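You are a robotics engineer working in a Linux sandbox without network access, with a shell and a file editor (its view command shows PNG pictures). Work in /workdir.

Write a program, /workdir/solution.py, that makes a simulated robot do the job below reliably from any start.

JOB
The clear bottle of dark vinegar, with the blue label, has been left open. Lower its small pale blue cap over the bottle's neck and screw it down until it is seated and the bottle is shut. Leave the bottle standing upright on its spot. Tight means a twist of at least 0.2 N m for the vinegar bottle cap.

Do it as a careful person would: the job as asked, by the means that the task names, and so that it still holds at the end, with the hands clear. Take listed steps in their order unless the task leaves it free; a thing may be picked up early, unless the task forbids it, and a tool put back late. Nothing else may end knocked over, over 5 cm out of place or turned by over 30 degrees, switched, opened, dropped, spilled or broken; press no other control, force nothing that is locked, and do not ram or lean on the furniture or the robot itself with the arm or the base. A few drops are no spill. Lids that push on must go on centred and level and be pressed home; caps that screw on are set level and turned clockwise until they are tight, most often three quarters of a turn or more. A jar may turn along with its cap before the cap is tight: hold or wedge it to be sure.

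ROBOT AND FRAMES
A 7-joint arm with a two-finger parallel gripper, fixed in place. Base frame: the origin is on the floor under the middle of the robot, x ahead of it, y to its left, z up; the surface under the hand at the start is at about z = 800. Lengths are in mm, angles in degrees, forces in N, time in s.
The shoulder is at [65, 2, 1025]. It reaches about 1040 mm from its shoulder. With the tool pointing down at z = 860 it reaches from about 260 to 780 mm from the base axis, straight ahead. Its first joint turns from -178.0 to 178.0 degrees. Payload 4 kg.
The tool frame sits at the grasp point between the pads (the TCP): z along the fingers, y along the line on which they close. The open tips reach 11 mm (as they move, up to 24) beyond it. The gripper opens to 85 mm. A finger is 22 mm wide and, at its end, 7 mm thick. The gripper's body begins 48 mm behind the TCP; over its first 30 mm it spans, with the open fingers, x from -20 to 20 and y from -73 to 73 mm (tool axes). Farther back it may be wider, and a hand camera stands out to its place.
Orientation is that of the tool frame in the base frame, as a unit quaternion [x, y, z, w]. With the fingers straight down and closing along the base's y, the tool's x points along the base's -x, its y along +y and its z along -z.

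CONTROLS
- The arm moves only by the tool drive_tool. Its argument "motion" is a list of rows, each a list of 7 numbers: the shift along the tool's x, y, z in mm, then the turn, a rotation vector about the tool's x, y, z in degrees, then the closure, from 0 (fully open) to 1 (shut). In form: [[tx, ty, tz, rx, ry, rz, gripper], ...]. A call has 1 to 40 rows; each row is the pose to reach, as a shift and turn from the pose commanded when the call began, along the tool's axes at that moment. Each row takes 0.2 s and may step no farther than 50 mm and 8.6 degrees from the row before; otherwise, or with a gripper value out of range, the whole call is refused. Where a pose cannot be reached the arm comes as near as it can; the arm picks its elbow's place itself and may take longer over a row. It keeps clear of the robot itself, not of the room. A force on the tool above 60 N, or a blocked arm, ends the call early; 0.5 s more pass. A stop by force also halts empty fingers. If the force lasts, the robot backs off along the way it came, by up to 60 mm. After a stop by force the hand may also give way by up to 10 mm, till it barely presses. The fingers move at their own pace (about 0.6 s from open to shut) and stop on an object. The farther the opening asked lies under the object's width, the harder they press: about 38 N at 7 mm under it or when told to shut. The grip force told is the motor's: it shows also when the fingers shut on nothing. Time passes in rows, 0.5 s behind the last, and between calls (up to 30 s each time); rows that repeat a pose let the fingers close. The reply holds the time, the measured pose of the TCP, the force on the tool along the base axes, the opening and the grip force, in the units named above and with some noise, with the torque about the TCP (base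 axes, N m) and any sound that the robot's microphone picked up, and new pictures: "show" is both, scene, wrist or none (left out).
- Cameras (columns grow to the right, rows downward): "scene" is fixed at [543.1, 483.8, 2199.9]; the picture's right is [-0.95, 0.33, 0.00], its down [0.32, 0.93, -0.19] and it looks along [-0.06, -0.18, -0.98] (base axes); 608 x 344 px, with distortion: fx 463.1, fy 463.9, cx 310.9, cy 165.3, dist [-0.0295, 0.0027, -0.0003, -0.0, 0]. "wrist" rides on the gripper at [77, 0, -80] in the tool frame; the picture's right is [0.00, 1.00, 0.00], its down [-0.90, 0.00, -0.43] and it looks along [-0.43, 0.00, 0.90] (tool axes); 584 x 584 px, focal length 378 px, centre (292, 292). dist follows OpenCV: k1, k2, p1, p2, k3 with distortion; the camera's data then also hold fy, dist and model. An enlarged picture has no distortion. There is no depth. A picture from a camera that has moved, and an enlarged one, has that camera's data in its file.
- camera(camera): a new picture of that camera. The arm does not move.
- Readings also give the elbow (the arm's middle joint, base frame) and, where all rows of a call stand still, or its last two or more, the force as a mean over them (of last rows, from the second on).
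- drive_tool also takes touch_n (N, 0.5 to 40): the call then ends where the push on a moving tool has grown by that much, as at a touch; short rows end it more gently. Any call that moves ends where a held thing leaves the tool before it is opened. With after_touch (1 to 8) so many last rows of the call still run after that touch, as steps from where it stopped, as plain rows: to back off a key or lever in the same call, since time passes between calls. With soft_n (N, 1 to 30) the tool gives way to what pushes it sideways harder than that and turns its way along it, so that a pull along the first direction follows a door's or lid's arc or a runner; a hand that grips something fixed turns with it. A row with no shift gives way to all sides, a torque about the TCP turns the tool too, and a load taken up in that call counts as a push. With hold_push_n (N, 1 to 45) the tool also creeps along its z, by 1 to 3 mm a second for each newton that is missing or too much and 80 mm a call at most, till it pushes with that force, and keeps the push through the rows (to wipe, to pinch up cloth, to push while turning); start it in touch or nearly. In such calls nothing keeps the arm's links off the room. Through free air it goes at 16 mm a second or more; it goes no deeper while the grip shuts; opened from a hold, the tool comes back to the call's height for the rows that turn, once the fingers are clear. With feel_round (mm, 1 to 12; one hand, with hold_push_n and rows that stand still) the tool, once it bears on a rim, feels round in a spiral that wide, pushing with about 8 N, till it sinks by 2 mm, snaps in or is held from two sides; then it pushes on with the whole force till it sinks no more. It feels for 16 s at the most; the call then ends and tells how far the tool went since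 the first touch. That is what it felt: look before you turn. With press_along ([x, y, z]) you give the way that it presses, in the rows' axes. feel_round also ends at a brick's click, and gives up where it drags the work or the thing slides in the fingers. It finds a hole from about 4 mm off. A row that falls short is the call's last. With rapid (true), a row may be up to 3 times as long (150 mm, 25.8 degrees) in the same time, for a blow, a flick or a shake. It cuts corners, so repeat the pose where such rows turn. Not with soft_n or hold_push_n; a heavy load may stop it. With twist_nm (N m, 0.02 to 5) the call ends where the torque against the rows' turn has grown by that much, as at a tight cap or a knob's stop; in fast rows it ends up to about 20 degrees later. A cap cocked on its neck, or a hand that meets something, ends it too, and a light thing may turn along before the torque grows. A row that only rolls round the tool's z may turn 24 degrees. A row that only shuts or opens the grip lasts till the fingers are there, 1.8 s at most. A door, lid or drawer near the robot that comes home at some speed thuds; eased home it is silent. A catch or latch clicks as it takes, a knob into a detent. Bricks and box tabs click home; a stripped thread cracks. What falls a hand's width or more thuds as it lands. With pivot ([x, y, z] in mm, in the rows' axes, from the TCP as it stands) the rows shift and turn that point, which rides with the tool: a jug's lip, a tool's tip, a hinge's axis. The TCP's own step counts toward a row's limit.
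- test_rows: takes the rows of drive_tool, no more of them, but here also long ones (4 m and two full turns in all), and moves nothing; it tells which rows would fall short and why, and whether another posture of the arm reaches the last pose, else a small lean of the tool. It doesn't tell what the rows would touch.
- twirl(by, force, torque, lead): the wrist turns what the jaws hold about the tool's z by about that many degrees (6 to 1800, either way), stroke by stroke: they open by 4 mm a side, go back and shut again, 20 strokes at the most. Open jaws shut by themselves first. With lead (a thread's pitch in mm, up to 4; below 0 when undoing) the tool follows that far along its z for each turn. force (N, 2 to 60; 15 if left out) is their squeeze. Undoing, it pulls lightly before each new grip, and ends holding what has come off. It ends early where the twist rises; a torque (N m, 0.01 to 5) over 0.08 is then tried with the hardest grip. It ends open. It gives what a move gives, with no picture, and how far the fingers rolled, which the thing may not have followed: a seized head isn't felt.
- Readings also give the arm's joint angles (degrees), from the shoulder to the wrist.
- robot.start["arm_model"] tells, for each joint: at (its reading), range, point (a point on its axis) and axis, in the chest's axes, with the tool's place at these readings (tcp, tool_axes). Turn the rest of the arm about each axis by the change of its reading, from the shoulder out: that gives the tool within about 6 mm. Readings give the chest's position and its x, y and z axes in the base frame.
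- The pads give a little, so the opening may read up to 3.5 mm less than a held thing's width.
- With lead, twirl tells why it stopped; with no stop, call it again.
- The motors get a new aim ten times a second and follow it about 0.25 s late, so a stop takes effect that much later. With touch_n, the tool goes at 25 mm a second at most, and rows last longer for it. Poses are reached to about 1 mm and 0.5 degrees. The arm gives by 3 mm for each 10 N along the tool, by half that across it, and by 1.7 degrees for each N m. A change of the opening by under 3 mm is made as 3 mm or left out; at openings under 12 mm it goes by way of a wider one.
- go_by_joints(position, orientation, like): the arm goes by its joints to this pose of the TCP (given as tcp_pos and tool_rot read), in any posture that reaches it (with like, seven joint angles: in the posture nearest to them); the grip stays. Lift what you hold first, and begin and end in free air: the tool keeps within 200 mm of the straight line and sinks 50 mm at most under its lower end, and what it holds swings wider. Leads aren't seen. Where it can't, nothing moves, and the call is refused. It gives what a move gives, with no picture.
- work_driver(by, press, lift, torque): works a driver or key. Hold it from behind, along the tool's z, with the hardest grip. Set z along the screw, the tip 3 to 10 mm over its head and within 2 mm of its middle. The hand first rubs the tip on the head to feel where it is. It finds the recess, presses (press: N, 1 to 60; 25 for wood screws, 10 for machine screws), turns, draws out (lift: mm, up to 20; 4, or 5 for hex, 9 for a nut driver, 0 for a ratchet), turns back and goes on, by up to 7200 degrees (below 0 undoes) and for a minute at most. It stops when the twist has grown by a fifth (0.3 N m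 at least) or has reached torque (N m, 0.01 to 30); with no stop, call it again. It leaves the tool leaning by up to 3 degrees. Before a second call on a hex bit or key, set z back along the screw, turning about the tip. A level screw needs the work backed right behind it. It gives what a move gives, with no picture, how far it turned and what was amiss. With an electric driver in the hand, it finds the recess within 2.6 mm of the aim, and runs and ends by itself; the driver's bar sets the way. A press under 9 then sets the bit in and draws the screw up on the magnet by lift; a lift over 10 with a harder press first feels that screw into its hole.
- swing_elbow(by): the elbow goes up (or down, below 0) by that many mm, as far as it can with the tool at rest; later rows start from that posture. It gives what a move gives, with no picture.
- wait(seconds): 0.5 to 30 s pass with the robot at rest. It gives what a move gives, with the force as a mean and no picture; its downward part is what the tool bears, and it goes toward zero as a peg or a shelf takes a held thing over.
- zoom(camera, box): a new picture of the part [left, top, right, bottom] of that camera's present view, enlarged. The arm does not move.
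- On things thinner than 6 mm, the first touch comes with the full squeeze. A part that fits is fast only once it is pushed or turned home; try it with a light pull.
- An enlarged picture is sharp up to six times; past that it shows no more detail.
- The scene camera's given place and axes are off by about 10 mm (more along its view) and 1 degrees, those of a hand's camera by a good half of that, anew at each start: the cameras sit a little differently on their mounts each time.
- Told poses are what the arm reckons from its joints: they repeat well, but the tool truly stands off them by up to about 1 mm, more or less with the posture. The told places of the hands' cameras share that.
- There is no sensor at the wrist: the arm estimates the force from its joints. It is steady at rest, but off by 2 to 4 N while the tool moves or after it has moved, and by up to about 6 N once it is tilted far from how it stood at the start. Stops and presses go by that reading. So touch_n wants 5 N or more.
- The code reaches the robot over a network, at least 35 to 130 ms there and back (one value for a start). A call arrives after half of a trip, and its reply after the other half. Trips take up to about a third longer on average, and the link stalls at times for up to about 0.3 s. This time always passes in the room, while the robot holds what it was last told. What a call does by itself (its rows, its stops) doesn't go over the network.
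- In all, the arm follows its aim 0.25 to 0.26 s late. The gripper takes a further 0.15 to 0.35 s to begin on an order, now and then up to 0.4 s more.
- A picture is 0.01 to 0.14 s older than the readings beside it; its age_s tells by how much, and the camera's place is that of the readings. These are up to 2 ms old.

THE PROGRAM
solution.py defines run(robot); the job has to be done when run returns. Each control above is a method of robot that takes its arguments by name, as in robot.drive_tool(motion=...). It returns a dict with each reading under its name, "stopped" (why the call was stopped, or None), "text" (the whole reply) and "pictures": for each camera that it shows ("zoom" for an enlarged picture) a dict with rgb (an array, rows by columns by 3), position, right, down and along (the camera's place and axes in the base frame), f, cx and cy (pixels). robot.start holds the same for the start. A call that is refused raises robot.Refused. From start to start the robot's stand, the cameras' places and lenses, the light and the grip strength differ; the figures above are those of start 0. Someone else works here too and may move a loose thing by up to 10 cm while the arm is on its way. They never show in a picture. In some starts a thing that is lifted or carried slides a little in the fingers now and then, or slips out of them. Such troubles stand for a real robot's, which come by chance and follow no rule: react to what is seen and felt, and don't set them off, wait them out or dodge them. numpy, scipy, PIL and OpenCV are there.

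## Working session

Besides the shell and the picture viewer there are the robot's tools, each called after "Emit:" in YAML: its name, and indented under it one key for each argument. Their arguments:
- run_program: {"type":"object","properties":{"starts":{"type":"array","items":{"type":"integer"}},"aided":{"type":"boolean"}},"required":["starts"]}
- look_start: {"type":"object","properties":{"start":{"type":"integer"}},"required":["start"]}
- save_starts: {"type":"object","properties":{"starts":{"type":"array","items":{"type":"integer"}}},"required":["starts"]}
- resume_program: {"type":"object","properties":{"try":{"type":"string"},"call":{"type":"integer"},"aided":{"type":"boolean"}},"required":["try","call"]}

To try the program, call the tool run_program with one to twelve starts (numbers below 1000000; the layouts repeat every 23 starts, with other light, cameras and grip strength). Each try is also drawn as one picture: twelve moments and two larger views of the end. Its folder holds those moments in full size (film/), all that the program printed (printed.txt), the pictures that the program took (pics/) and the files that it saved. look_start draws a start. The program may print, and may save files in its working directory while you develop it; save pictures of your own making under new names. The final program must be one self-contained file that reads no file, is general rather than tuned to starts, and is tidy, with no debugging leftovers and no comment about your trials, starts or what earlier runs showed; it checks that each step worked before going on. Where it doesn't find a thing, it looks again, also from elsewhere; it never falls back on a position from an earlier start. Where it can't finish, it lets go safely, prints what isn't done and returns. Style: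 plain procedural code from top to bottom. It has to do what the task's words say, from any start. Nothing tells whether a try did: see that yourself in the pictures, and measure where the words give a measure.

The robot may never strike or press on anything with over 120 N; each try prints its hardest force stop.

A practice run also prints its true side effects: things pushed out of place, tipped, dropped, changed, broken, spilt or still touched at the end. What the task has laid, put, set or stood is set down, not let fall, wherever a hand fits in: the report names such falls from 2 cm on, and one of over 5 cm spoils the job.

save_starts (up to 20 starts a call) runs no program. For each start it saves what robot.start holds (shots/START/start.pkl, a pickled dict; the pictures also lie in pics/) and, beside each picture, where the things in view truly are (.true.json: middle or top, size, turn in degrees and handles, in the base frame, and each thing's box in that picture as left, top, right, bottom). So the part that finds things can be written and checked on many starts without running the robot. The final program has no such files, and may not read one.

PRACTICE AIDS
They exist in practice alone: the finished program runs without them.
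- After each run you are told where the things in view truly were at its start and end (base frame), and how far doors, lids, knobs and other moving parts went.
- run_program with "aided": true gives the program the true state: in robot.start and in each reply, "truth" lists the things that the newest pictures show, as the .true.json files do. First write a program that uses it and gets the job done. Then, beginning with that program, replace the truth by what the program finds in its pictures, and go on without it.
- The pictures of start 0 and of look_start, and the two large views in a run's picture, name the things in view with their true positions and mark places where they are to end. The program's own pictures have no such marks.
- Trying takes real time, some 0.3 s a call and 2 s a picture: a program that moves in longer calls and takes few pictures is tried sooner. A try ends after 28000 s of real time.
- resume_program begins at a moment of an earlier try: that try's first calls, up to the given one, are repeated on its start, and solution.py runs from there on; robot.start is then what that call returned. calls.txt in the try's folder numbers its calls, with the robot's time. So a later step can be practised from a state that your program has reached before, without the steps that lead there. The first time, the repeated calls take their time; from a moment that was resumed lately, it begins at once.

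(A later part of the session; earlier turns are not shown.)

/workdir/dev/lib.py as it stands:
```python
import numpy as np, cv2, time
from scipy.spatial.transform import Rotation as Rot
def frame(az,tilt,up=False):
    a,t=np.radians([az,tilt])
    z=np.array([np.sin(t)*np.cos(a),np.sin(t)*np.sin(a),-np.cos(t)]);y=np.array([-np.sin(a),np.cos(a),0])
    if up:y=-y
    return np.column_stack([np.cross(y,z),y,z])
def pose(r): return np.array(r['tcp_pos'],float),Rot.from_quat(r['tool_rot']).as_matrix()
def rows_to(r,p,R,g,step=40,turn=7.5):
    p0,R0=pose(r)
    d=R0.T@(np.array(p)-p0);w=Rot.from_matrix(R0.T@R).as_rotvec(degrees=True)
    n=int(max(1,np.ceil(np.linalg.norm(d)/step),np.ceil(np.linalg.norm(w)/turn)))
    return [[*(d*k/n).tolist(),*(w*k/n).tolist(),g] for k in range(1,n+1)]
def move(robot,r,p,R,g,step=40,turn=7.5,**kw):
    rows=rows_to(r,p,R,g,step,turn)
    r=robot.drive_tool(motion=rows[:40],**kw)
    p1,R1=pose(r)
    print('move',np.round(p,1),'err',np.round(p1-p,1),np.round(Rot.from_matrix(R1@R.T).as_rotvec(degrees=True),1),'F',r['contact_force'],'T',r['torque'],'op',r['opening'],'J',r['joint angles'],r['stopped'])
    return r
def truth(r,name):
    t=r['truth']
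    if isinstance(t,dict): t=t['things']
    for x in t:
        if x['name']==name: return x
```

```bash
cd /workdir; ls runs/004_start2 runs/004_start2/pics; head -c 5000 runs/004_start2/printed.txt; cat runs/004_start2/calls.txt | head -5
```

```text
runs/004_start2:
calls.txt
film
film.png
pics
printed.txt
solution.py

runs/004_start2/pics:
000_scene.json
000_scene.png
000_wrist.json
000_wrist.png
001_scene.json
001_scene.png
001_wrist.json
001_wrist.png
002_wrist.json
002_wrist.png
038_wrist.json
038_wrist.png
040_zoom.json
040_zoom.png
041_scene.json
041_scene.png
041_wrist.json
041_wrist.png
042_scene.json
042_scene.png
042_wrist.json
042_wrist.png
[{'name': 'vinegar bottle', 'centre': [593.0, 584.0, 899.0], 'size': [62.0, 62.0, 198.0], 'yaw': -31.0, 'tilt': 0, 'foot_top_z': [800.0, 998.0]}, {'name': 'glass wok lid', 'centre': [225.0, 338.0, 839.0], 'size': [295.0, 295.0, 56.0], 'yaw': -45.0, 'tilt': 5, 'foot_top_z': [796.0, 883.0]}, {'name': 'bamboo chopping board', 'centre': [395.0, 247.0, 809.0], 'size': [333.0, 229.0, 18.0], 'yaw': -45.0, 'tilt': 0, 'foot_top_z': [800.0, 818.0]}, {'name': 'vinegar bottle cap', 'centre': [417.0, 177.0, 831.0], 'size': [36.0, 34.0, 27.0], 'yaw': -45.0, 'tilt': 0, 'foot_top_z': [818.0, 845.0]}, {'name': 'scrap of leek skin', 'centre': [295.0, 116.0, 801.0], 'size': [8.0, 5.0, 3.0], 'yaw': -40.0, 'tilt': 0, 'foot_top_z': [800.0, 803.0]}, {'name': 'small rice bowl', 'centre': [478.0, 409.0, 828.0], 'size': [116.0, 116.0, 57.0], 'yaw': -65.0, 'tilt': 0, 'foot_top_z': [800.0, 857.0]}, {'name': 'piece of raw pork', 'centre': [480.0, 412.0, 824.0], 'corners': [[512.0, 421.0, 826.0], [460.0, 441.0, 823.0], [441.0, 406.0, 823.0], [485.0, 376.0, 826.0]], 'top_z': 845.0}, {'name': 'leek', 'centre': [513.0, 281.0, 829.0], 'size': [436.0,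 44.0, 23.0], 'yaw': -45.0, 'tilt': 0, 'foot_top_z': [818.0, 841.0]}]
move [ 359.7  350.7 1128. ] err [ 0.6 -0.1 -0.2] [-0.2  0.2 -0.1] F [-0.3, -0.5, 0.4] T [-0.02, 0.14, 0.0] op 85.2 J [53.9, -5.5, 1.2, 109.8, 8.5, 36.5, 167.2] None
move [ 486.9  477.9 1058. ] err [-0.5  0.9  1.3] [-0.  -0.   0.3] F [1.1, -0.8, 1.5] T [-0.03, 0.31, 0.0] op 85.2 J [43.6, 20.2, -8.4, 96.9, 20.3, 19.1, 158.4] None
clock: 4.0
tcp_pos: [486.4, 478.8, 1059.3]
tool_rot: [-0.356, 0.852, 0.147, 0.353]
contact_force: [1.1, -0.8, 1.5]
torque: [-0.03, 0.31, 0.0]
opening: 85.2
gripper_force: 0.0
joint angles: [43.6, 20.2, -8.4, 96.9, 20.3, 19.1, 158.4]
elbow: [168.1, 96.0, 1419.9]
joints allow a turn about the tool's z of: [360.0, -50.0]
chest position: [0.0, 0.0, 1024.8]
chest axes: [[1.0, 0.0, 0.0], [0.0, 1.0, 0.0], [0.0, 0.0, 1.0]]
[{'name': 'vinegar bottle', 'centre': [593.0, 584.0, 899.0], 'size': [62.0, 62.0, 198.0], 'yaw': -31.0, 'tilt': 0, 'foot_top_z': [800.0, 998.0]}, {'name': 'salt jar lid', 'centre': [524.0, 624.0, 896.0], 'handles': [[472.0, 623.0, 897.0]], 'moves': 'turns', 'axis': [0.02, -1.0, 0.0], 'pivot': [482.0, 623.0, 886.0], 'now': -0.0, 'shut_open': [0.0, 85.0]}, {'name': 'oil jug lid', 'centre': [461.0, 682.0, 962.0], 'handles': [[416.0, 665.0, 961.0]], 'moves': 'turns', 'axis': [0.34, -0.94, 0.0], 'pivot': [425.0, 669.0, 950.0], 'now': -0.0, 'shut_open': [0.0, 85.0]}, {'name': 'piece of raw pork', 'centre': [480.0, 412.0, 824.0], 'corners': [[512.0, 421.0, 826.0], [460.0, 441.0, 823.0], [441.0, 406.0, 823.0], [485.0, 376.0, 826.0]], 'top_z': 845.0}, {'name': 'small rice bowl', 'centre': [478.0, 409.0, 828.0], 'size': [116.0, 116.0, 57.0], 'yaw': -65.0, 'tilt': 0, 'foot_top_z': [800.0, 857.0]}, {'name': 'large soup bowl', 'centre': [624.0, 449.0, 855.0], 'size': [163.0, 163.0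, 80.0], 'yaw': 105.0, 'tilt': 2, 'foot_top_z': [812.0, 898.0]}, {'name': 'glass salt jar', 'centre': [512.0, 624.0, 845.0], 'size': [121.0, 88.0, 90.0], 'yaw': -179.0, 'tilt': 0, 'foot_top_z': [800.0, 890.0]}, {'name': 'scrap of leek skin', 'centre': [553.0, 525.0, 801.0], 'size': [8.0, 5.0, 3.0], 'yaw': 15.0, 'tilt': 0, 'foot_top_z': [800.0, 803.0]}, {'name': 'glass oil jug', 'centre': [451.0, 678.0, 877.0], 'size': [115.0, 83.0, 154.0], 'yaw': -160.0, 'tilt': 0, 'foot_top_z': [800.0, 954.0]}, {'name': 'white china plate', 'centre': [626.0, 451.0, 823.0], 'size': [186.0, 186.0, 26.0], 'yaw': -41.0, 'tilt': 2, 'foot_top_z': [807.0, 839.0]}, {'name': 'white china plate', 'centre': [628.0, 452.0, 817.0], 'size': [186.0, 186.0, 26.0], 'yaw': 55.0, 'tilt': 0, 'foot_top_z': [804.0, 830.0]}, {'name': 'steel plate', 'centre': [630.0, 454.0, 812.0], 'size': [196.0, 196.0, 24.0], 'yaw': -45.0, 'tilt': 0, 'foot_top_z': [800.0, 824.0]}, {'name': 'leek', 'centre': [513.0, 281.0, 829.0], 'size': [436.0, 44.0, 23.0], 'yaw': -45.0, 'tilt': 0, 'foot_top_z': [818.0, 841.0]}, {'name': 'sugar jar lid', 'centre': [396.0, 757.0, 896.0], 'handles': [[345.0, 746.0, 897.0]], 'moves': 'turns', 'axis': [0.22, -0.97, 0.0], 'pivot': [355.0, 748.0, 886.0], 'now': -0.0, 'shut_open': [0.0, 85.0]}, {'name': 'bamboo chopping board', 'centre': [395.0, 247.0, 809.0], 'size': [333.0, 229.0, 18.0], 'yaw': -45.0, 'tilt': 0, 'foot_top_z': [800.0, 818.0]}, {'name': 'dish soap pump', 'centre': [337.0, 807.0, 1042.0], 'moves': 'slides', 'axis': [0.0, 0.0, -1.0], 'now': -0.0, 'shut_open': [0.0, 16.0]}]
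25 -15 would fall short: row 8, 9 (row 8: joint 4 at its end (1 is at the shoulder); short by 6.0 mm and 2.0 degrees; no clear posture reaches the last pose from here; it does with the tool turned by [26.0, 
25 0 would fall short: row 7 (row 7: joint 4 at its end (1 is at the shoulder); short by 11.0 mm and 3.0 degrees; no clear posture reaches the last pose from here; it does with the tool turned by [10.0, -1
25 15 every row is in reach
25 45 every row is in reach
25 75 w1 2.3 s drive_tool
2 4.0 s drive_tool
3 4.1 s test_rows
4 4.2 s test_rows
5 4.2 s test_rows
```

View /workdir/runs/004_start2/film.png

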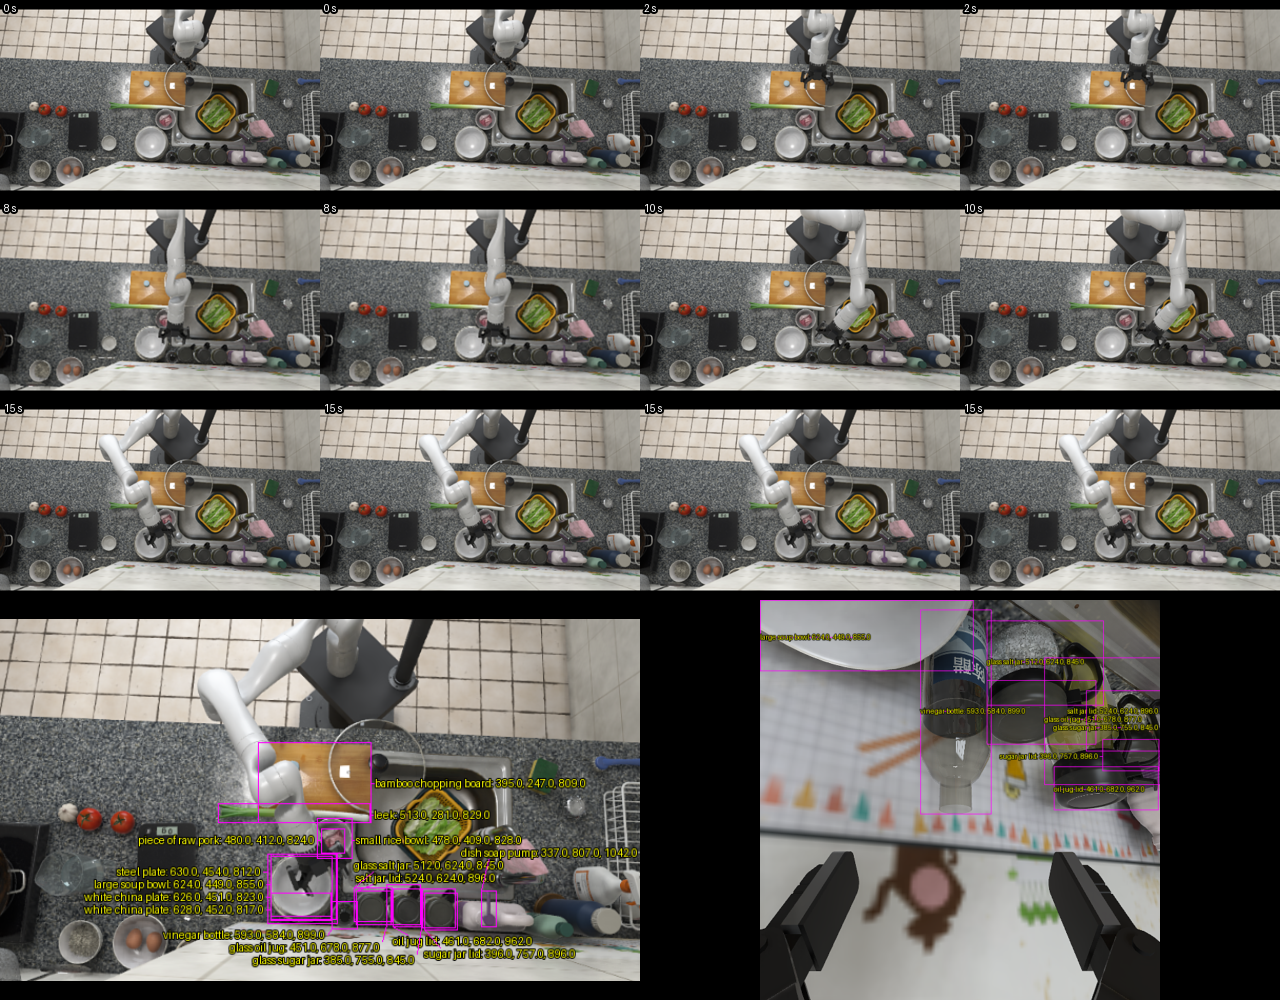

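```bash
cd /workdir; cat > dev/m.py <<'E'
import sys,cv2,numpy as np
# usage: m.py out cols size files...
out,cols,size=sys.argv[1],int(sys.argv[2]),int(sys.argv[3])
ims=[]
for f in sys.argv[4:]:
    im=cv2.imread(f)
    if 'scene' not in f and 'film' not in f and 'dev' not in f: im=im[::-1,::-1].copy()
    s=size/max(im.shape[:2]); im=cv2.resize(im,None,fx=s,fy=s,interpolation=cv2.INTER_AREA if s<1 else cv2.INTER_CUBIC)
    c=np.zeros((size,size,3),np.uint8);c[:im.shape[0],:im.shape[1]]=im[:size,:size]
    p=f.split('/');cv2.putText(c,(p[1] if len(p)>2 else '')+' '+p[-1][:-4],(3,14),0,.45,(0,255,255),1);ims.append(c)
while len(ims)%cols: ims.append(np.zeros_like(ims[0]))
cv2.imwrite(out,np.vstack([np.hstack(ims[i:i+cols]) for i in range(0,len(ims),cols)]))
E
P=runs/004_start2/pics; python3 dev/m.py dev/v.png 3 584 $P/001_wrist.png $P/002_wrist.png $P/038_wrist.png $P/040_zoom.png $P/041_wrist.png $P/042_wrist.png; cat $P/040_zoom.json
```

```text
{"position": [457.0, 449.0, 1040.3], "right": [-0.7038, 0.7104, -0.0027], "down": [0.233, 0.2344, 0.9438], "along": [0.6711, 0.6636, -0.3305], "f": 1102.3, "cx": 292.0, "cy": 122.6, "age_s": 0.041}
```

View /workdir/dev/v.png

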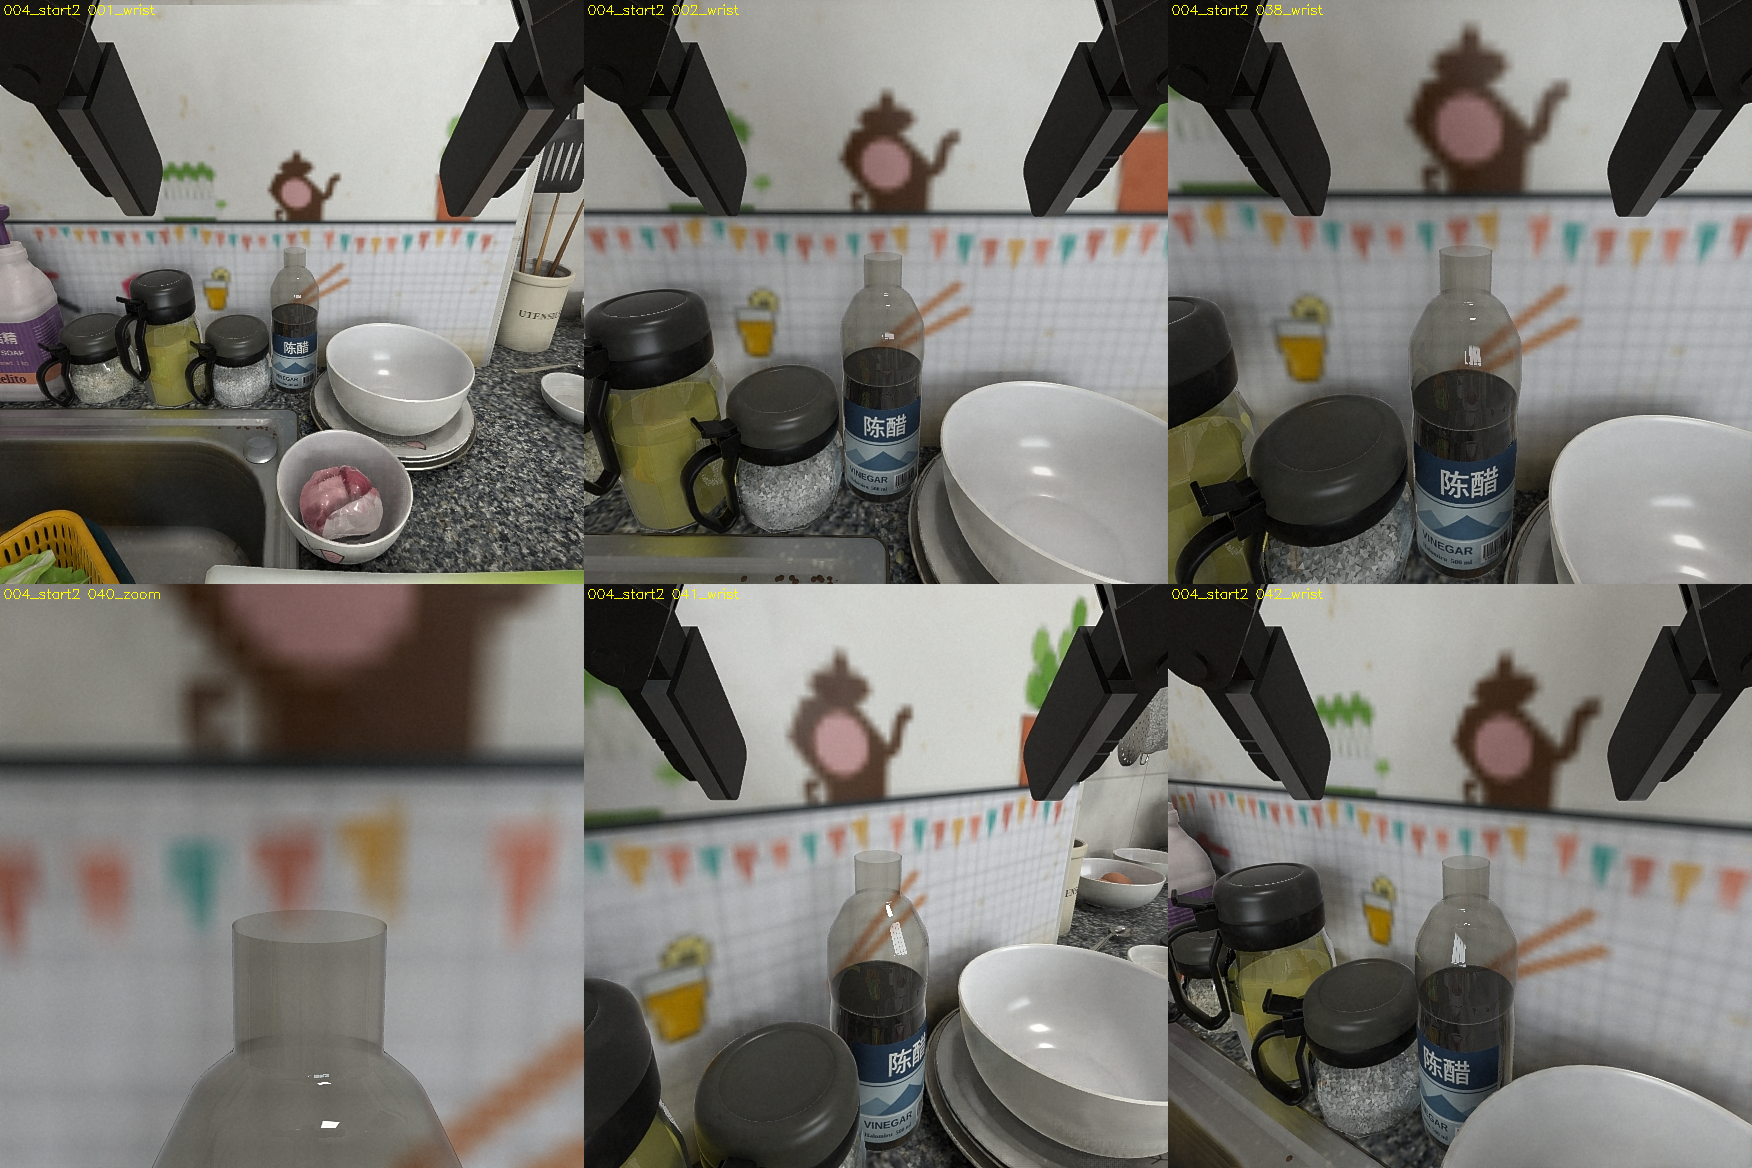

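```bash
cd /workdir; cat > dev/geo.py <<'E'
import json,cv2,numpy as np
def load(f):
    c=json.load(open(f+'.json'));c={k:np.array(v) if isinstance(v,list) else v for k,v in c.items()};c['rgb']=cv2.imread(f+'.png')[...,::-1].copy();return c
def ray(c,u,v):
    d=c['along']+c['right']*(u-c['cx'])/c['f']+c['down']*(v-c['cy'])/c['f'];return d/np.linalg.norm(d)
def tri(rs):
    A=0;b=0
    for o,d in rs:
        M=np.eye(3)-np.outer(d,d);A=A+M;b=b+M@o
    p=np.linalg.solve(A,b);return p,[round(float(np.linalg.norm(np.cross(p-o,d))),2) for o,d in rs]
def proj(c,P):
    q=np.asarray(P)-c['position'];z=q@c['along'];return np.stack([c['cx']+c['f']*(q@c['right'])/z,c['cy']+c['f']*(q@c['down'])/z],-1)
E
python3 - <<'E'
import sys;sys.path.insert(0,'dev')
from geo import *
rs=[]
for n in ('001','002','038','041','042'):
    c=load(f'runs/004_start2/pics/{n}_wrist');im=c['rgb'].astype(int)
    m=((im[...,0]-im[...,1]>20)&(im[...,2]>im[...,1]-3)&(im[...,0]>95)).astype(np.uint8);m[:360]=0;m[:,:230]=0;m[:,350:]=0
    k,l,st,ce=cv2.connectedComponentsWithStats(m);i=1+np.argmax(st[1:,4]);print(ce[i],st[i]);rs.append((c['position'],ray(c,*ce[i])))
    print('neck top',proj(c,[593,584,998]))
p,e=tri(rs);print(p,e,(p[0]+p[1])/2**.5,(593+584)/2**.5)
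c=load('runs/004_start2/pics/040_zoom')
print(583-proj(c,[593,584,998]),583-proj(c,[593,584,975]), 154/c['f']*((np.array([593,584,998])-c['position'])@c['along']))
E
```

```text
[287.08635097 390.60445682] [274 379  26  23 359]
neck top [293.48643006 338.42163685]
[281.34056007 419.15266486] [ 259  398   45   42 1107]
neck top [290.85746373 331.67970142]
[280.92890059 457.78209348] [ 253  428   57   57 1519]
neck top [292.68085627 337.38581912]
[326.20530504 424.12360743] [ 302  397   48   56 1885]
neck top [296.49735263 315.7193682 ]
[254.03647416 431.85106383] [236 420  38  25 329]
neck top [291.10025384 311.05505367]
[ 622.47985787  604.99195176 1057.51217839] [4.02, 1.59, 0.57, 2.61, 5.29] 867.9536403070312 832.2646814565663
[289.29474702 327.96009974] [289.02063566 451.13312704] 27.22009026580785
```

```bash
cd /workdir; cat > dev/kin.py <<'E'
import pickle,numpy as np,sys
sys.path.insert(0,'dev')
from lib import *
from scipy.optimize import least_squares
d=pickle.load(open('shots/2/start.pkl','rb'));M=d['arm_model'];ch=np.array(d['chest position'])
def fk(q):
    R=np.eye(3);t=np.zeros(3);pts=[]
    for i in range(7):
        a=np.array(M['axis'][i]);a/=np.linalg.norm(a);p=np.array(M['point'][i])
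        pts.append(R@p+t+ch)
        Ri=Rot.from_rotvec(a*np.radians(q[i]-M['at'][i])).as_matrix()
        t=t+R@(p-Ri@p);R=R@Ri
    return R@np.array(M['tcp'])+t+ch,R@np.array(M['tool_axes']).T,pts
def ik(p,R,q0,w=.01):
    def f(q):
        a,b,_=fk(q);return np.r_[a-p,3*Rot.from_matrix(b@R.T).as_rotvec(degrees=True),w*(q-q0)]
    s=least_squares(f,q0);return s.x,np.linalg.norm(s.fun[:6])
if __name__=='__main__':
    for s in range(0,40,3):
        e=pickle.load(open(f'shots/{s}/start.pkl','rb'));print(s,e['joint angles'],e['tool_rot'])
    for B in ([628,549,992],[558,619,992]):
      for tilt in (35,40,45):
        print(B,tilt)
        q=np.array([45,40,0,65,0,40,-180.])
        for az in range(45,101,10):
            R=frame(az,tilt);q,e=ik(np.array(B)-12*R[:,2],R,q);print(' ',az,np.round(q),round(e,1),np.round(fk(q)[2][3]))
E
python3 dev/kin.py
```

```text
0 [114.9, -28.7, 68.8, 85.6, 27.5, 103.9, 138.3] [0.0, 1.0, 0.0, 0.001]
3 [79.9, 6.7, -0.9, 87.9, 0.1, 85.4, 99.2] [0.0, 1.0, 0.0, 0.0]
6 [68.8, 5.2, -0.9, 89.6, 0.0, 85.2, 110.3] [0.0, 1.0, 0.0, 0.0]
9 [42.6, 3.1, 0.1, 74.8, 0.0, 102.1, 137.5] [0.0, 1.0, 0.0, 0.0]
12 [19.0, 0.9, -3.9, 88.2, 0.1, 90.9, 157.0] [0.0, 1.0, 0.0, 0.001]
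15 [53.7, 3.4, 0.0, 91.6, -0.1, 85.1, 126.2] [0.0, 1.0, 0.0, -0.002]
18 [70.5, 5.4, -1.0, 89.4, 0.0, 85.3, 108.7] [-0.002, 1.0, -0.001, -0.001]
21 [41.6, 14.2, 0.5, 65.8, -0.1, 99.9, 139.0] [-0.002, 1.0, 0.001, 0.001]
24 [91.7, 8.3, -1.4, 80.3, 0.2, 91.4, 87.0] [0.0, 1.0, 0.001, 0.0]
27 [59.0, 4.0, -1.9, 86.6, 0.1, 89.4, 119.1] [0.0, 1.0, 0.0, 0.0]
30 [24.8, 13.6, -12.3, 74.0, 2.9, 92.7, 143.4] [0.0, 1.0, 0.0, 0.0]
33 [73.7, 5.9, 0.5, 76.9, -0.1, 97.3, 106.8] [0.0, 1.0, 0.0, 0.0]
36 [51.3, 3.2, 0.9, 79.0, 0.0, 97.8, 129.7] [-0.001, 1.0, 0.0, 0.0]
39 [89.8, 8.0, -0.5, 86.4, 0.1, 85.6, 89.6] [0.0, 1.0, 0.0, 0.0]
[628, 549, 992] 35
  45 [  43.   45.   -1.   57.   -1.   43. -178.] 0.0 [ 281.  201. 1321.]
  55 [  37.   46.   -8.   55.   -3.   45. -165.] 0.0 [ 305.  179. 1316.]
  65 [  32.   49.  -15.   51.   -5.   49. -152.] 0.0 [ 330.  162. 1303.]
  75 [  29.   52.  -20.   45.   -6.   56. -140.] 0.0 [ 354.  154. 1283.]
  85 [  27.   57.  -23.   35.   -7.   66. -130.] 0.0 [ 377.  157. 1253.]
  95 [  29.   65.  -25.   17.   -7.   81. -121.] 0.0 [ 397.  178. 1203.]
[628, 549, 992] 40
  45 [  43.   43.   -1.   65.   -0.   32. -178.] 0.0 [ 271.  190. 1335.]
  55 [  35.   44.  -12.   64.   -3.   34. -163.] 0.0 [ 303.  161. 1329.]
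  65 [  28.   47.  -20.   60.   -4.   39. -150.] 0.0 [ 333.  138. 1314.]
  75 [  24.   51.  -26.   53.   -6.   47. -138.] 0.0 [ 360.  126. 1292.]
  85 [  22.   56.  -30.   43.   -6.   57. -127.] 0.0 [ 384.  126. 1262.]
  95 [  24.   63.  -32.   28.   -6.   71. -118.] 0.0 [ 404.  144. 1221.]
[628, 549, 992] 45
  45 [  43.   41.   -2.   73.   -0.   22. -178.] 0.0 [ 265.  182. 1344.]
  55 [  31.   43.  -16.   71.   -1.   24. -163.] 0.0 [ 305.  143. 1335.]
  65 [  23.   46.  -27.   67.   -2.   30. -148.] 0.0 [ 341.  113. 1317.]
  75 [  18.   51.  -35.   60.   -3.   38. -136.] 0.0 [ 372.   96. 1291.]
  85 [  17.   57.  -39.   50.   -3.   50. -126.] 0.0 [ 396.   94. 1260.]
  95 [  18.   63.  -42.   36.   -3.   64. -117.] 0.0 [ 415.  111. 1221.]
[558, 619, 992] 35
  45 [  55.   46.    4.   55.    2.   44. -189.] 0.0 [ 240.  244. 1317.]
  55 [  48.   46.   -4.   55.    0.   44. -175.] 0.0 [ 266.  222. 1317.]
  65 [  42.   48.  -11.   53.   -2.   46. -162.] 0.0 [ 293.  205. 1309.]
  75 [  38.   51.  -17.   48.   -4.   51. -149.] 0.0 [ 319.  194. 1294.]
  85 [  35.   55.  -22.   41.   -5.   59. -138.] 0.0 [ 343.  193. 1270.]
  95 [  35.   60.  -25.   28.   -6.   71. -128.] 0.0 [ 362.  204. 1235.]
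[558, 619, 992] 40
  45 [  56.   43.    6.   64.    3.   33. -190.] 0.0 [ 226.  236. 1331.]
  55 [  47.   43.   -5.   64.    0.   33. -175.] 0.0 [ 260.  209. 1331.]
  65 [  39.   45.  -15.   61.   -2.   36. -160.] 0.0 [ 294.  185. 1321.]
  75 [  34.   49.  -23.   57.   -3.   42. -147.] 0.0 [ 326.  169. 1304.]
  85 [  30.   53.  -29.   49.   -4.   50. -135.] 0.0 [ 352.  164. 1279.]
  95 [  30.   59.  -32.   38.   -5.   62. -125.] 0.0 [ 374.  173. 1246.]
[558, 619, 992] 45
  45 [  58.   41.    8.   71.    2.   23. -190.] 0.0 [ 213.  234. 1340.]
  55 [  46.   42.   -7.   71.    1.   22. -175.] 0.0 [ 258.  197. 1340.]
  65 [  36.   44.  -20.   69.   -0.   26. -159.] 0.0 [ 301.  166. 1328.]
  75 [  28.   48.  -30.   64.   -1.   32. -146.] 0.0 [ 338.  144. 1306.]
  85 [  25.   53.  -37.   56.   -2.   42. -134.] 0.0 [ 368.  135. 1278.]
  95 [  24.   59.  -41.   45.   -2.   54. -123.] 0.0 [ 389.  142. 1245.]
```

```bash
cd /workdir; cat dev/lib.py > solution.py; cat >> solution.py <<'E'
G=np.array([0,0,12.]);TILT=40
def st(r,tag=''):
    p,R=pose(r);g=p+R@G
    c=truth(r,'vinegar bottle cap');b=truth(r,'vinegar bottle')
    print(tag,'G',np.round(g,1),'az %.1f tilt %.1f'%(np.degrees(np.arctan2(R[1,2],R[0,2])),np.degrees(np.arccos(-R[2,2]))),'F',r['contact_force'],'T',r['torque'],'op',r['opening'],r['gripper_force'],r['stopped'])
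    f=lambda c:c and {k:v for k,v in c.items() if k not in('name','size')}
    print('    cap',f(c),'bot',f(b))
def run(robot):
    r=robot.start
    R=frame(95,TILT)
    r=robot.go_by_joints(position=[417,100,1000],orientation=Rot.from_matrix(R).as_quat().tolist(),like=[0,10,-20,110,0,30,-110])
    print(r['text'])
    r=robot.camera(camera='wrist'); print(r.keys())
    C=np.array([417,177,818+20.])
    r=robot.wait(seconds=.5)
    r=move(robot,r,C-R@G-60*R[:,2],R,0.2,show='wrist')
    r=move(robot,r,C-R@G,R,0.2,step=15,show='both');st(r)
    r=robot.drive_tool(motion=[[0,0,0,0,0,0,1]]*3,show='wrist');st(r)
    r=move(robot,r,C-R@G+[0,0,220],R,1,show='wrist');st(r)
    B=np.array([593,584,998.]);R=frame(85,TILT)
    r=move(robot,r,B+[-30,-100,60],R,1,show='wrist');st(r)
    r=move(robot,r,B+[0,0,20+8]-R@G,R,1,step=20,show='wrist');st(r)
    r=move(robot,r,B+[0,0,20+8]-R@G,R,1,step=20,show='wrist');st(r)
    robot.zoom(camera='wrist',box=[192,280,392,480])
    r=move(robot,r,B+[0,0,20-28]-R@G,R,1,step=2,touch_n=6,show='wrist');st(r)
    print(r['text'])
    r=robot.wait(seconds=1);st(r)
E
```

```text
(no output)
```

Emit:
run_program:
  starts: [2]
  aided: true

```text
start 2: the program ran to its end; ended at 30 s after 13 calls; force stops 0; side effects: vinegar/cap is still touched; picture: runs/005_start2/film.png
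truly, at the start (base frame, mm): vinegar bottle middle [593.0, 584.0, 899.0], turned -31.0 degrees; glass wok lid middle [225.0, 338.0, 839.0], turned -45.0 degrees; bamboo chopping board middle [395.0, 247.0, 809.0], turned -45.0 degrees; vinegar bottle cap middle [417.0, 177.0, 831.0], turned -45.0 degrees; scrap of leek skin middle [295.0, 116.0, 801.0], turned -40.0 degrees; small rice bowl middle [478.0, 409.0, 828.0], turned -65.0 degrees; piece of raw pork middle [480.0, 412.0, 824.0]; leek middle [513.0, 281.0, 829.0], turned -45.0 degrees
truly, at the end (base frame, mm): vinegar bottle middle [593.0, 584.0, 899.0], turned -32.0 degrees; vinegar bottle cap middle [593.0, 584.0, 993.0], turned -58.0 degrees; salt jar lid middle [524.0, 624.0, 896.0], turned to -0.0 degrees (shut 0.0, open 85.0); oil jug lid middle [461.0, 682.0, 962.0], turned to -0.0 degrees (shut 0.0, open 85.0); glass salt jar middle [512.0, 624.0, 845.0], turned -179.0 degrees; large soup bowl middle [624.0, 449.0, 855.0], turned 105.0 degrees; glass oil jug middle [451.0, 678.0, 877.0], turned -160.0 degrees; white china plate middle [626.0, 451.0, 823.0], turned -41.0 degrees; white china plate middle [628.0, 452.0, 817.0], turned 55.0 degrees; steel plate middle [630.0, 454.0, 812.0], turned -45.0 degrees; piece of raw pork middle [480.0, 412.0, 824.0]; small rice bowl middle [478.0, 409.0, 828.0], turned -65.0 degrees; sugar jar lid middle [396.0, 757.0, 896.0], turned to -0.0 degrees (shut 0.0, open 85.0); glass sugar jar middle [385.0, 755.0, 845.0], turned -167.0 degrees; dish soap pump middle [337.0, 807.0, 1042.0], slid to -0.0 (shut 0.0, open 16.0); leek middle [513.0, 281.0, 829.0], turned -45.0 degrees
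truly, parts that move: salt jar lid turns from 0 (shut) to 85 (open) degrees: -0 at the start, -0 to -0 on the way, -0 at the end; oil jug lid turns from 0 (shut) to 85 (open) degrees: -0 at the start, -0 to -0 on the way, -0 at the end; sugar jar lid turns from 0 (shut) to 85 (open) degrees: -0 at the start, -0 to -0 on the way, -0 at the end; dish soap pump slides from 0 (shut) to 16 (open) mm: -0 at the start, -0 to -0 on the way, -0 at the end
1 -0.  -0.2] F [-1.1, -0.4, 0.1] T [0.04, 0.0, -0.26] op 34.8 J [29.4, 52.3, -21.3, 42.1, -12.8, 59.1, -129.9] None
 G [ 593.5  584.4 1026.4] az 84.8 tilt 39.9 F [-1.1, -0.4, 0.1] T [0.04, 0.0, -0.26] op 34.8 36.6 None
    cap {'centre': [593.0, 584.0, 1021.0], 'yaw': -58.0, 'tilt': 3, 'foot_top_z': [1006.0, 1036.0]} bot {'centre': [593.0, 584.0, 899.0], 'yaw': -31.0, 'tilt': 0, 'foot_top_z': [800.0, 998.0]}
move [ 592.3  576.3 1035.2] err [-0.5  0.6 -0.5] [-0.1  0.1 -0.1] F [-0.3, 0.0, -0.4] T [0.05, 0.06, -0.19] op 34.8 J [29.5, 52.3, -21.4, 42.3, -12.8, 59.0, -129.9] None
 G [ 592.5  584.6 1025.5] az 85.0 tilt 39.9 F [-0.3, 0.0, -0.4] T [0.05, 0.06, -0.19] op 34.8 35.6 None
    cap {'centre': [592.0, 584.0, 1020.0], 'yaw': -58.0, 'tilt': 3, 'foot_top_z': [1005.0, 1035.0]} bot {'centre': [593.0, 584.0, 899.0], 'yaw': -31.0, 'tilt': 0, 'foot_top_z': [800.0, 998.0]}
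move [592.3 576.3 999.2] err [0.2 0.2 8.2] [-0.2  0.1  0.3] F [-1.1, -0.4, 0.9] T [-0.02, -0.02, -0.15] op 34.8 J [28.8, 53.2, -21.6, 45.6, -13.4, 55.5, -127.6] stopped in row 18: the force on the tool changed by as much as was asked; the commanded pose now lies on the row's line, as far along as the tool got
 G [593.1 584.2 998.2] az 85.4 tilt 39.8 F [-1.1, -0.4, 0.9] T [-0.02, -0.02, -0.15] op 34.8 35.3 stopped in row 18: the force on the tool changed by as much as was asked; the commanded pose now lies on the row's line, as far along as the tool got
    cap {'centre': [593.0, 584.0, 993.0], 'yaw': -58.0, 'tilt': 1, 'foot_top_z': [979.0, 1007.0]} bot {'centre': [593.0, 584.0, 899.0], 'yaw': -31.0, 'tilt': 0, 'foot_top_z': [800.0, 999.0]}
clock: 28.8
tcp_pos: [592.5, 576.5, 1007.4]
tool_rot: [-0.637, 0.692, 0.231, 0.25]
contact_force: [-1.1, -0.4, 0.9]
torque: [-0.02, -0.02, -0.15]
opening: 34.8
gripper_force: 35.3
joint angles: [28.8, 53.2, -21.6, 45.6, -13.4, 55.5, -127.6]
elbow: [356.8, 157.0, 1279.0]
joints allow a turn about the tool's z of: [60.0, -330.0]
chest position: [0.0, 0.0, 1024.8]
chest axes: [[1.0, 0.0, 0.0], [0.0, 1.0, 0.0], [0.0, 0.0, 1.0]]
stopped in row 18: the force on the tool changed by as much as was asked; the commanded pose now lies on the row's line, as far along as the tool got
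 G [593.2 584.3 998.2] az 85.1 tilt 39.8 F [-1.1, 0.3, -0.1] T [0.02, -0.06, -0.17] op 34.8 35.4 None
    cap {'centre': [593.0, 584.0, 993.0], 'yaw': -58.0, 'tilt': 1, 'foot_top_z': [979.0, 1007.0]} bot {'centre': [593.0, 584.0, 899.0], 'yaw': -32.0, 'tilt': 0, 'foot_top_z': [800.0, 999.0]}
```

```bash
cd /workdir; R=runs/005_start2; cat $R/calls.txt; head -34 $R/printed.txt | cut -c1-260; ls $R/pics/*.png; python3 dev/m.py dev/v.png 4 440 $(ls $R/pics/*.png | grep -v -e scene -e 000_ )
```

```text
1 10.4 s go_by_joints
2 10.5 s camera
3 11.6 s wait
4 12.7 s drive_tool
5 14.1 s drive_tool
6 15.9 s drive_tool
7 17.9 s drive_tool
8 21.0 s drive_tool
9 22.8 s drive_tool
10 24.3 s drive_tool
11 24.4 s zoom
12 28.8 s drive_tool
13 30.3 s wait
clock: 10.4
tcp_pos: [417.4, 100.0, 1000.2]
tool_rot: [0.693, -0.635, -0.253, -0.229]
contact_force: [-0.1, 0.6, -0.2]
torque: [-0.04, 0.07, -0.07]
opening: 85.2
gripper_force: 0.0
joint angles: [-41.2, 22.8, -35.6, 106.7, -28.3, 66.6, -63.9]
elbow: [176.0, -110.2, 1414.0]
chest position: [0.0, 0.0, 1024.8]
chest axes: [[1.0, 0.0, 0.0], [0.0, 1.0, 0.0], [0.0, 0.0, 1.0]]
dict_keys(['stopped', 'text', 'taken', 'truth', 'pictures'])
move [421.  130.9 893.2] err [-0.5  0.3 -0.1] [ 0.4 -0.1 -0. ] F [-0.7, -0.2, -0.1] T [0.0, -0.03, -0.13] op 68.4 J [-35.6, 35.3, -35.6, 115.6, -29.0, 45.3, -58.4] None
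move [417.7 169.3 847.2] err [ 0.4 -0.8 -0.1] [-0.4 -0.1  0.1] F [-1.5, -1.2, -0.3] T [0.07, -0.02, -0.24] op 68.0 J [-29.4, 41.2, -35.7, 118.8, -31.3, 33.8, -57.3] None
 G [417.4 176.1 837.9] az 95.1 tilt 39.6 F [-1.5, -1.2, -0.3] T [0.07, -0.02, -0.24] op 68.0 0.1 None
    cap {'centre': [417.0, 177.0, 831.0], 'yaw': -45.0, 'tilt': 0, 'foot_top_z': [818.0, 845.0]} bot {'centre': [593.0, 584.0, 899.0], 'yaw': -31.0, 'tilt': 0, 'foot_top_z': [800.0, 998.0]}
 G [417.5 176.  837.9] az 94.8 tilt 39.6 F [-1.3, -0.8, -0.2] T [0.02, 0.0, -0.21] op 34.8 35.9 None
    cap {'centre': [417.0, 177.0, 832.0], 'yaw': -45.0, 'tilt': 0, 'foot_top_z': [818.0, 845.0]} bot {'centre': [593.0, 584.0, 899.0], 'yaw': -31.0, 'tilt': 0, 'foot_top_z': [800.0, 998.0]}
move [ 417.7  169.3 1067.2] err [0.6 0.9 0.3] [-0.   0.3 -0.2] F [-1.4, 1.5, -0.4] T [-0.12, -0.13, -0.27] op 34.8 J [-33.8, 16.1, -37.4, 101.2, -32.2, 70.9, -75.8] None
 G [ 417.6  177.9 1058.3] az 95.1 tilt 40.0 F [-1.4, 1.5, -0.4] T [-0.12, -0.13, -0.27] op 34.8 36.4 None
    cap {'centre': [417.0, 178.0, 1052.0], 'yaw': -45.0, 'tilt': 1, 'foot_top_z': [1038.0, 1066.0]} bot {'centre': [593.0, 584.0, 899.0], 'yaw': -31.0, 'tilt': 0, 'foot_top_z': [800.0, 998.0]}
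move [ 563.  484. 1058.] err [-1.  -1.5  0.3] [ 0.3 -0.3  0.2] F [-1.2, -0.4, -0.9] T [0.15, -0.09, -0.21] op 34.8 J [16.9, 40.0, -27.3, 64.3, -16.2, 53.0, -122.2] None
 G [ 562.7  490.2 1049.2] az 85.0 tilt 40.3 F [-1.2, -0.4, -0.9] T [0.15, -0.09, -0.21] op 34.8 35.8 None
    cap {'centre': [563.0, 490.0, 1044.0], 'yaw': -58.0, 'tilt': 4, 'foot_top_z': [1029.0, 1059.0]} bot {'centre': [593.0, 584.0, 899.0], 'yaw': -31.0, 'tilt': 0, 'foot_top_z': [800.0, 998.0]}
move [ 592.3  576.3 1035.2] err [0.5 0.4 0.4] [-0.1 -0.  -0.2] F [-1.1, -0.4, 0.1] T [0.04, 0.0, -0.26] op 34.8 J [29.4, 52.3, -21.3, 42.1, -12.8, 59.1, -129.9] None
 G [ 593.5  584.4 1026.4] az 84.8 tilt 39.9 F [-1.1, -0.4, 0.1] T [0.04, 0.0, -0.26] op 34.8 36.6 None
    cap {'centre': [593.0, 584.0, 1021.0], 'yaw': -58.0, 'tilt': 3, 'foot_top_z': [1006.0, 1036.0]} bot {'centre': [593.0, 584.0, 899.0], 'yaw': -31.0, 'tilt': 0, 'foot_top_z': [800.0, 998.0]}
move [ 592.3  576.3 1035.2] err [-0.5  0.6 -0.5] [-0.1  0.1 -0.1] F [-0.3, 0.0, -0.4] T [0.05, 0.06, -0.19] op 34.8 J [29.5, 52.3, -21.4, 42.3, -12.8, 59.0, -129.9] None
 G [ 592.5  584.6 1025.5] az 85.0 tilt 39.9 F [-0.3, 0.0, -0.4] T [0.05, 0.06, -0.19] op 34.8 35.6 None
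    cap {'centre': [592.0, 584.0, 1020.0], 'yaw': -58.0, 'tilt': 3, 'foot_top_z': [1005.0, 1035.0]} bot {'centre': [593.0, 584.0, 899.0], 'yaw': -31.0, 'tilt': 0, 'foot_top_z': [800.0, 998.0]}
move [592.3 576.3 999.2] err [0.2 0.2 8.2] [-0.2  0.1  0.3] F [-1.1, -0.4, 0.9] T [-0.02, -0.02, -0.15] op 34.8 J [28.8, 53.2, -21.6, 45.6, -13.4, 55.5, -127.6] stopped in row 18: the force on the tool changed by as much as was asked; the commanded pose now li
 G [593.1 584.2 998.2] az 85.4 tilt 39.8 F [-1.1, -0.4, 0.9] T [-0.02, -0.02, -0.15] op 34.8 35.3 stopped in row 18: the force on the tool changed by as much as was asked; the commanded pose now lies on the row's line, as far along as the tool got
    cap {'centre': [593.0, 584.0, 993.0], 'yaw': -58.0, 'tilt': 1, 'foot_top_z': [979.0, 1007.0]} bot {'centre': [593.0, 584.0, 899.0], 'yaw': -31.0, 'tilt': 0, 'foot_top_z': [800.0, 999.0]}
clock: 28.8
runs/005_start2/pics/000_scene.png
runs/005_start2/pics/000_wrist.png
runs/005_start2/pics/003_wrist.png
runs/005_start2/pics/005_wrist.png
runs/005_start2/pics/006_scene.png
runs/005_start2/pics/006_wrist.png
runs/005_start2/pics/007_wrist.png
runs/005_start2/pics/008_wrist.png
runs/005_start2/pics/009_wrist.png
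runs/005_start2/pics/011_wrist.png
runs/005_start2/pics/012_wrist.png
runs/005_start2/pics/013_zoom.png
runs/005_start2/pics/014_wrist.png
```

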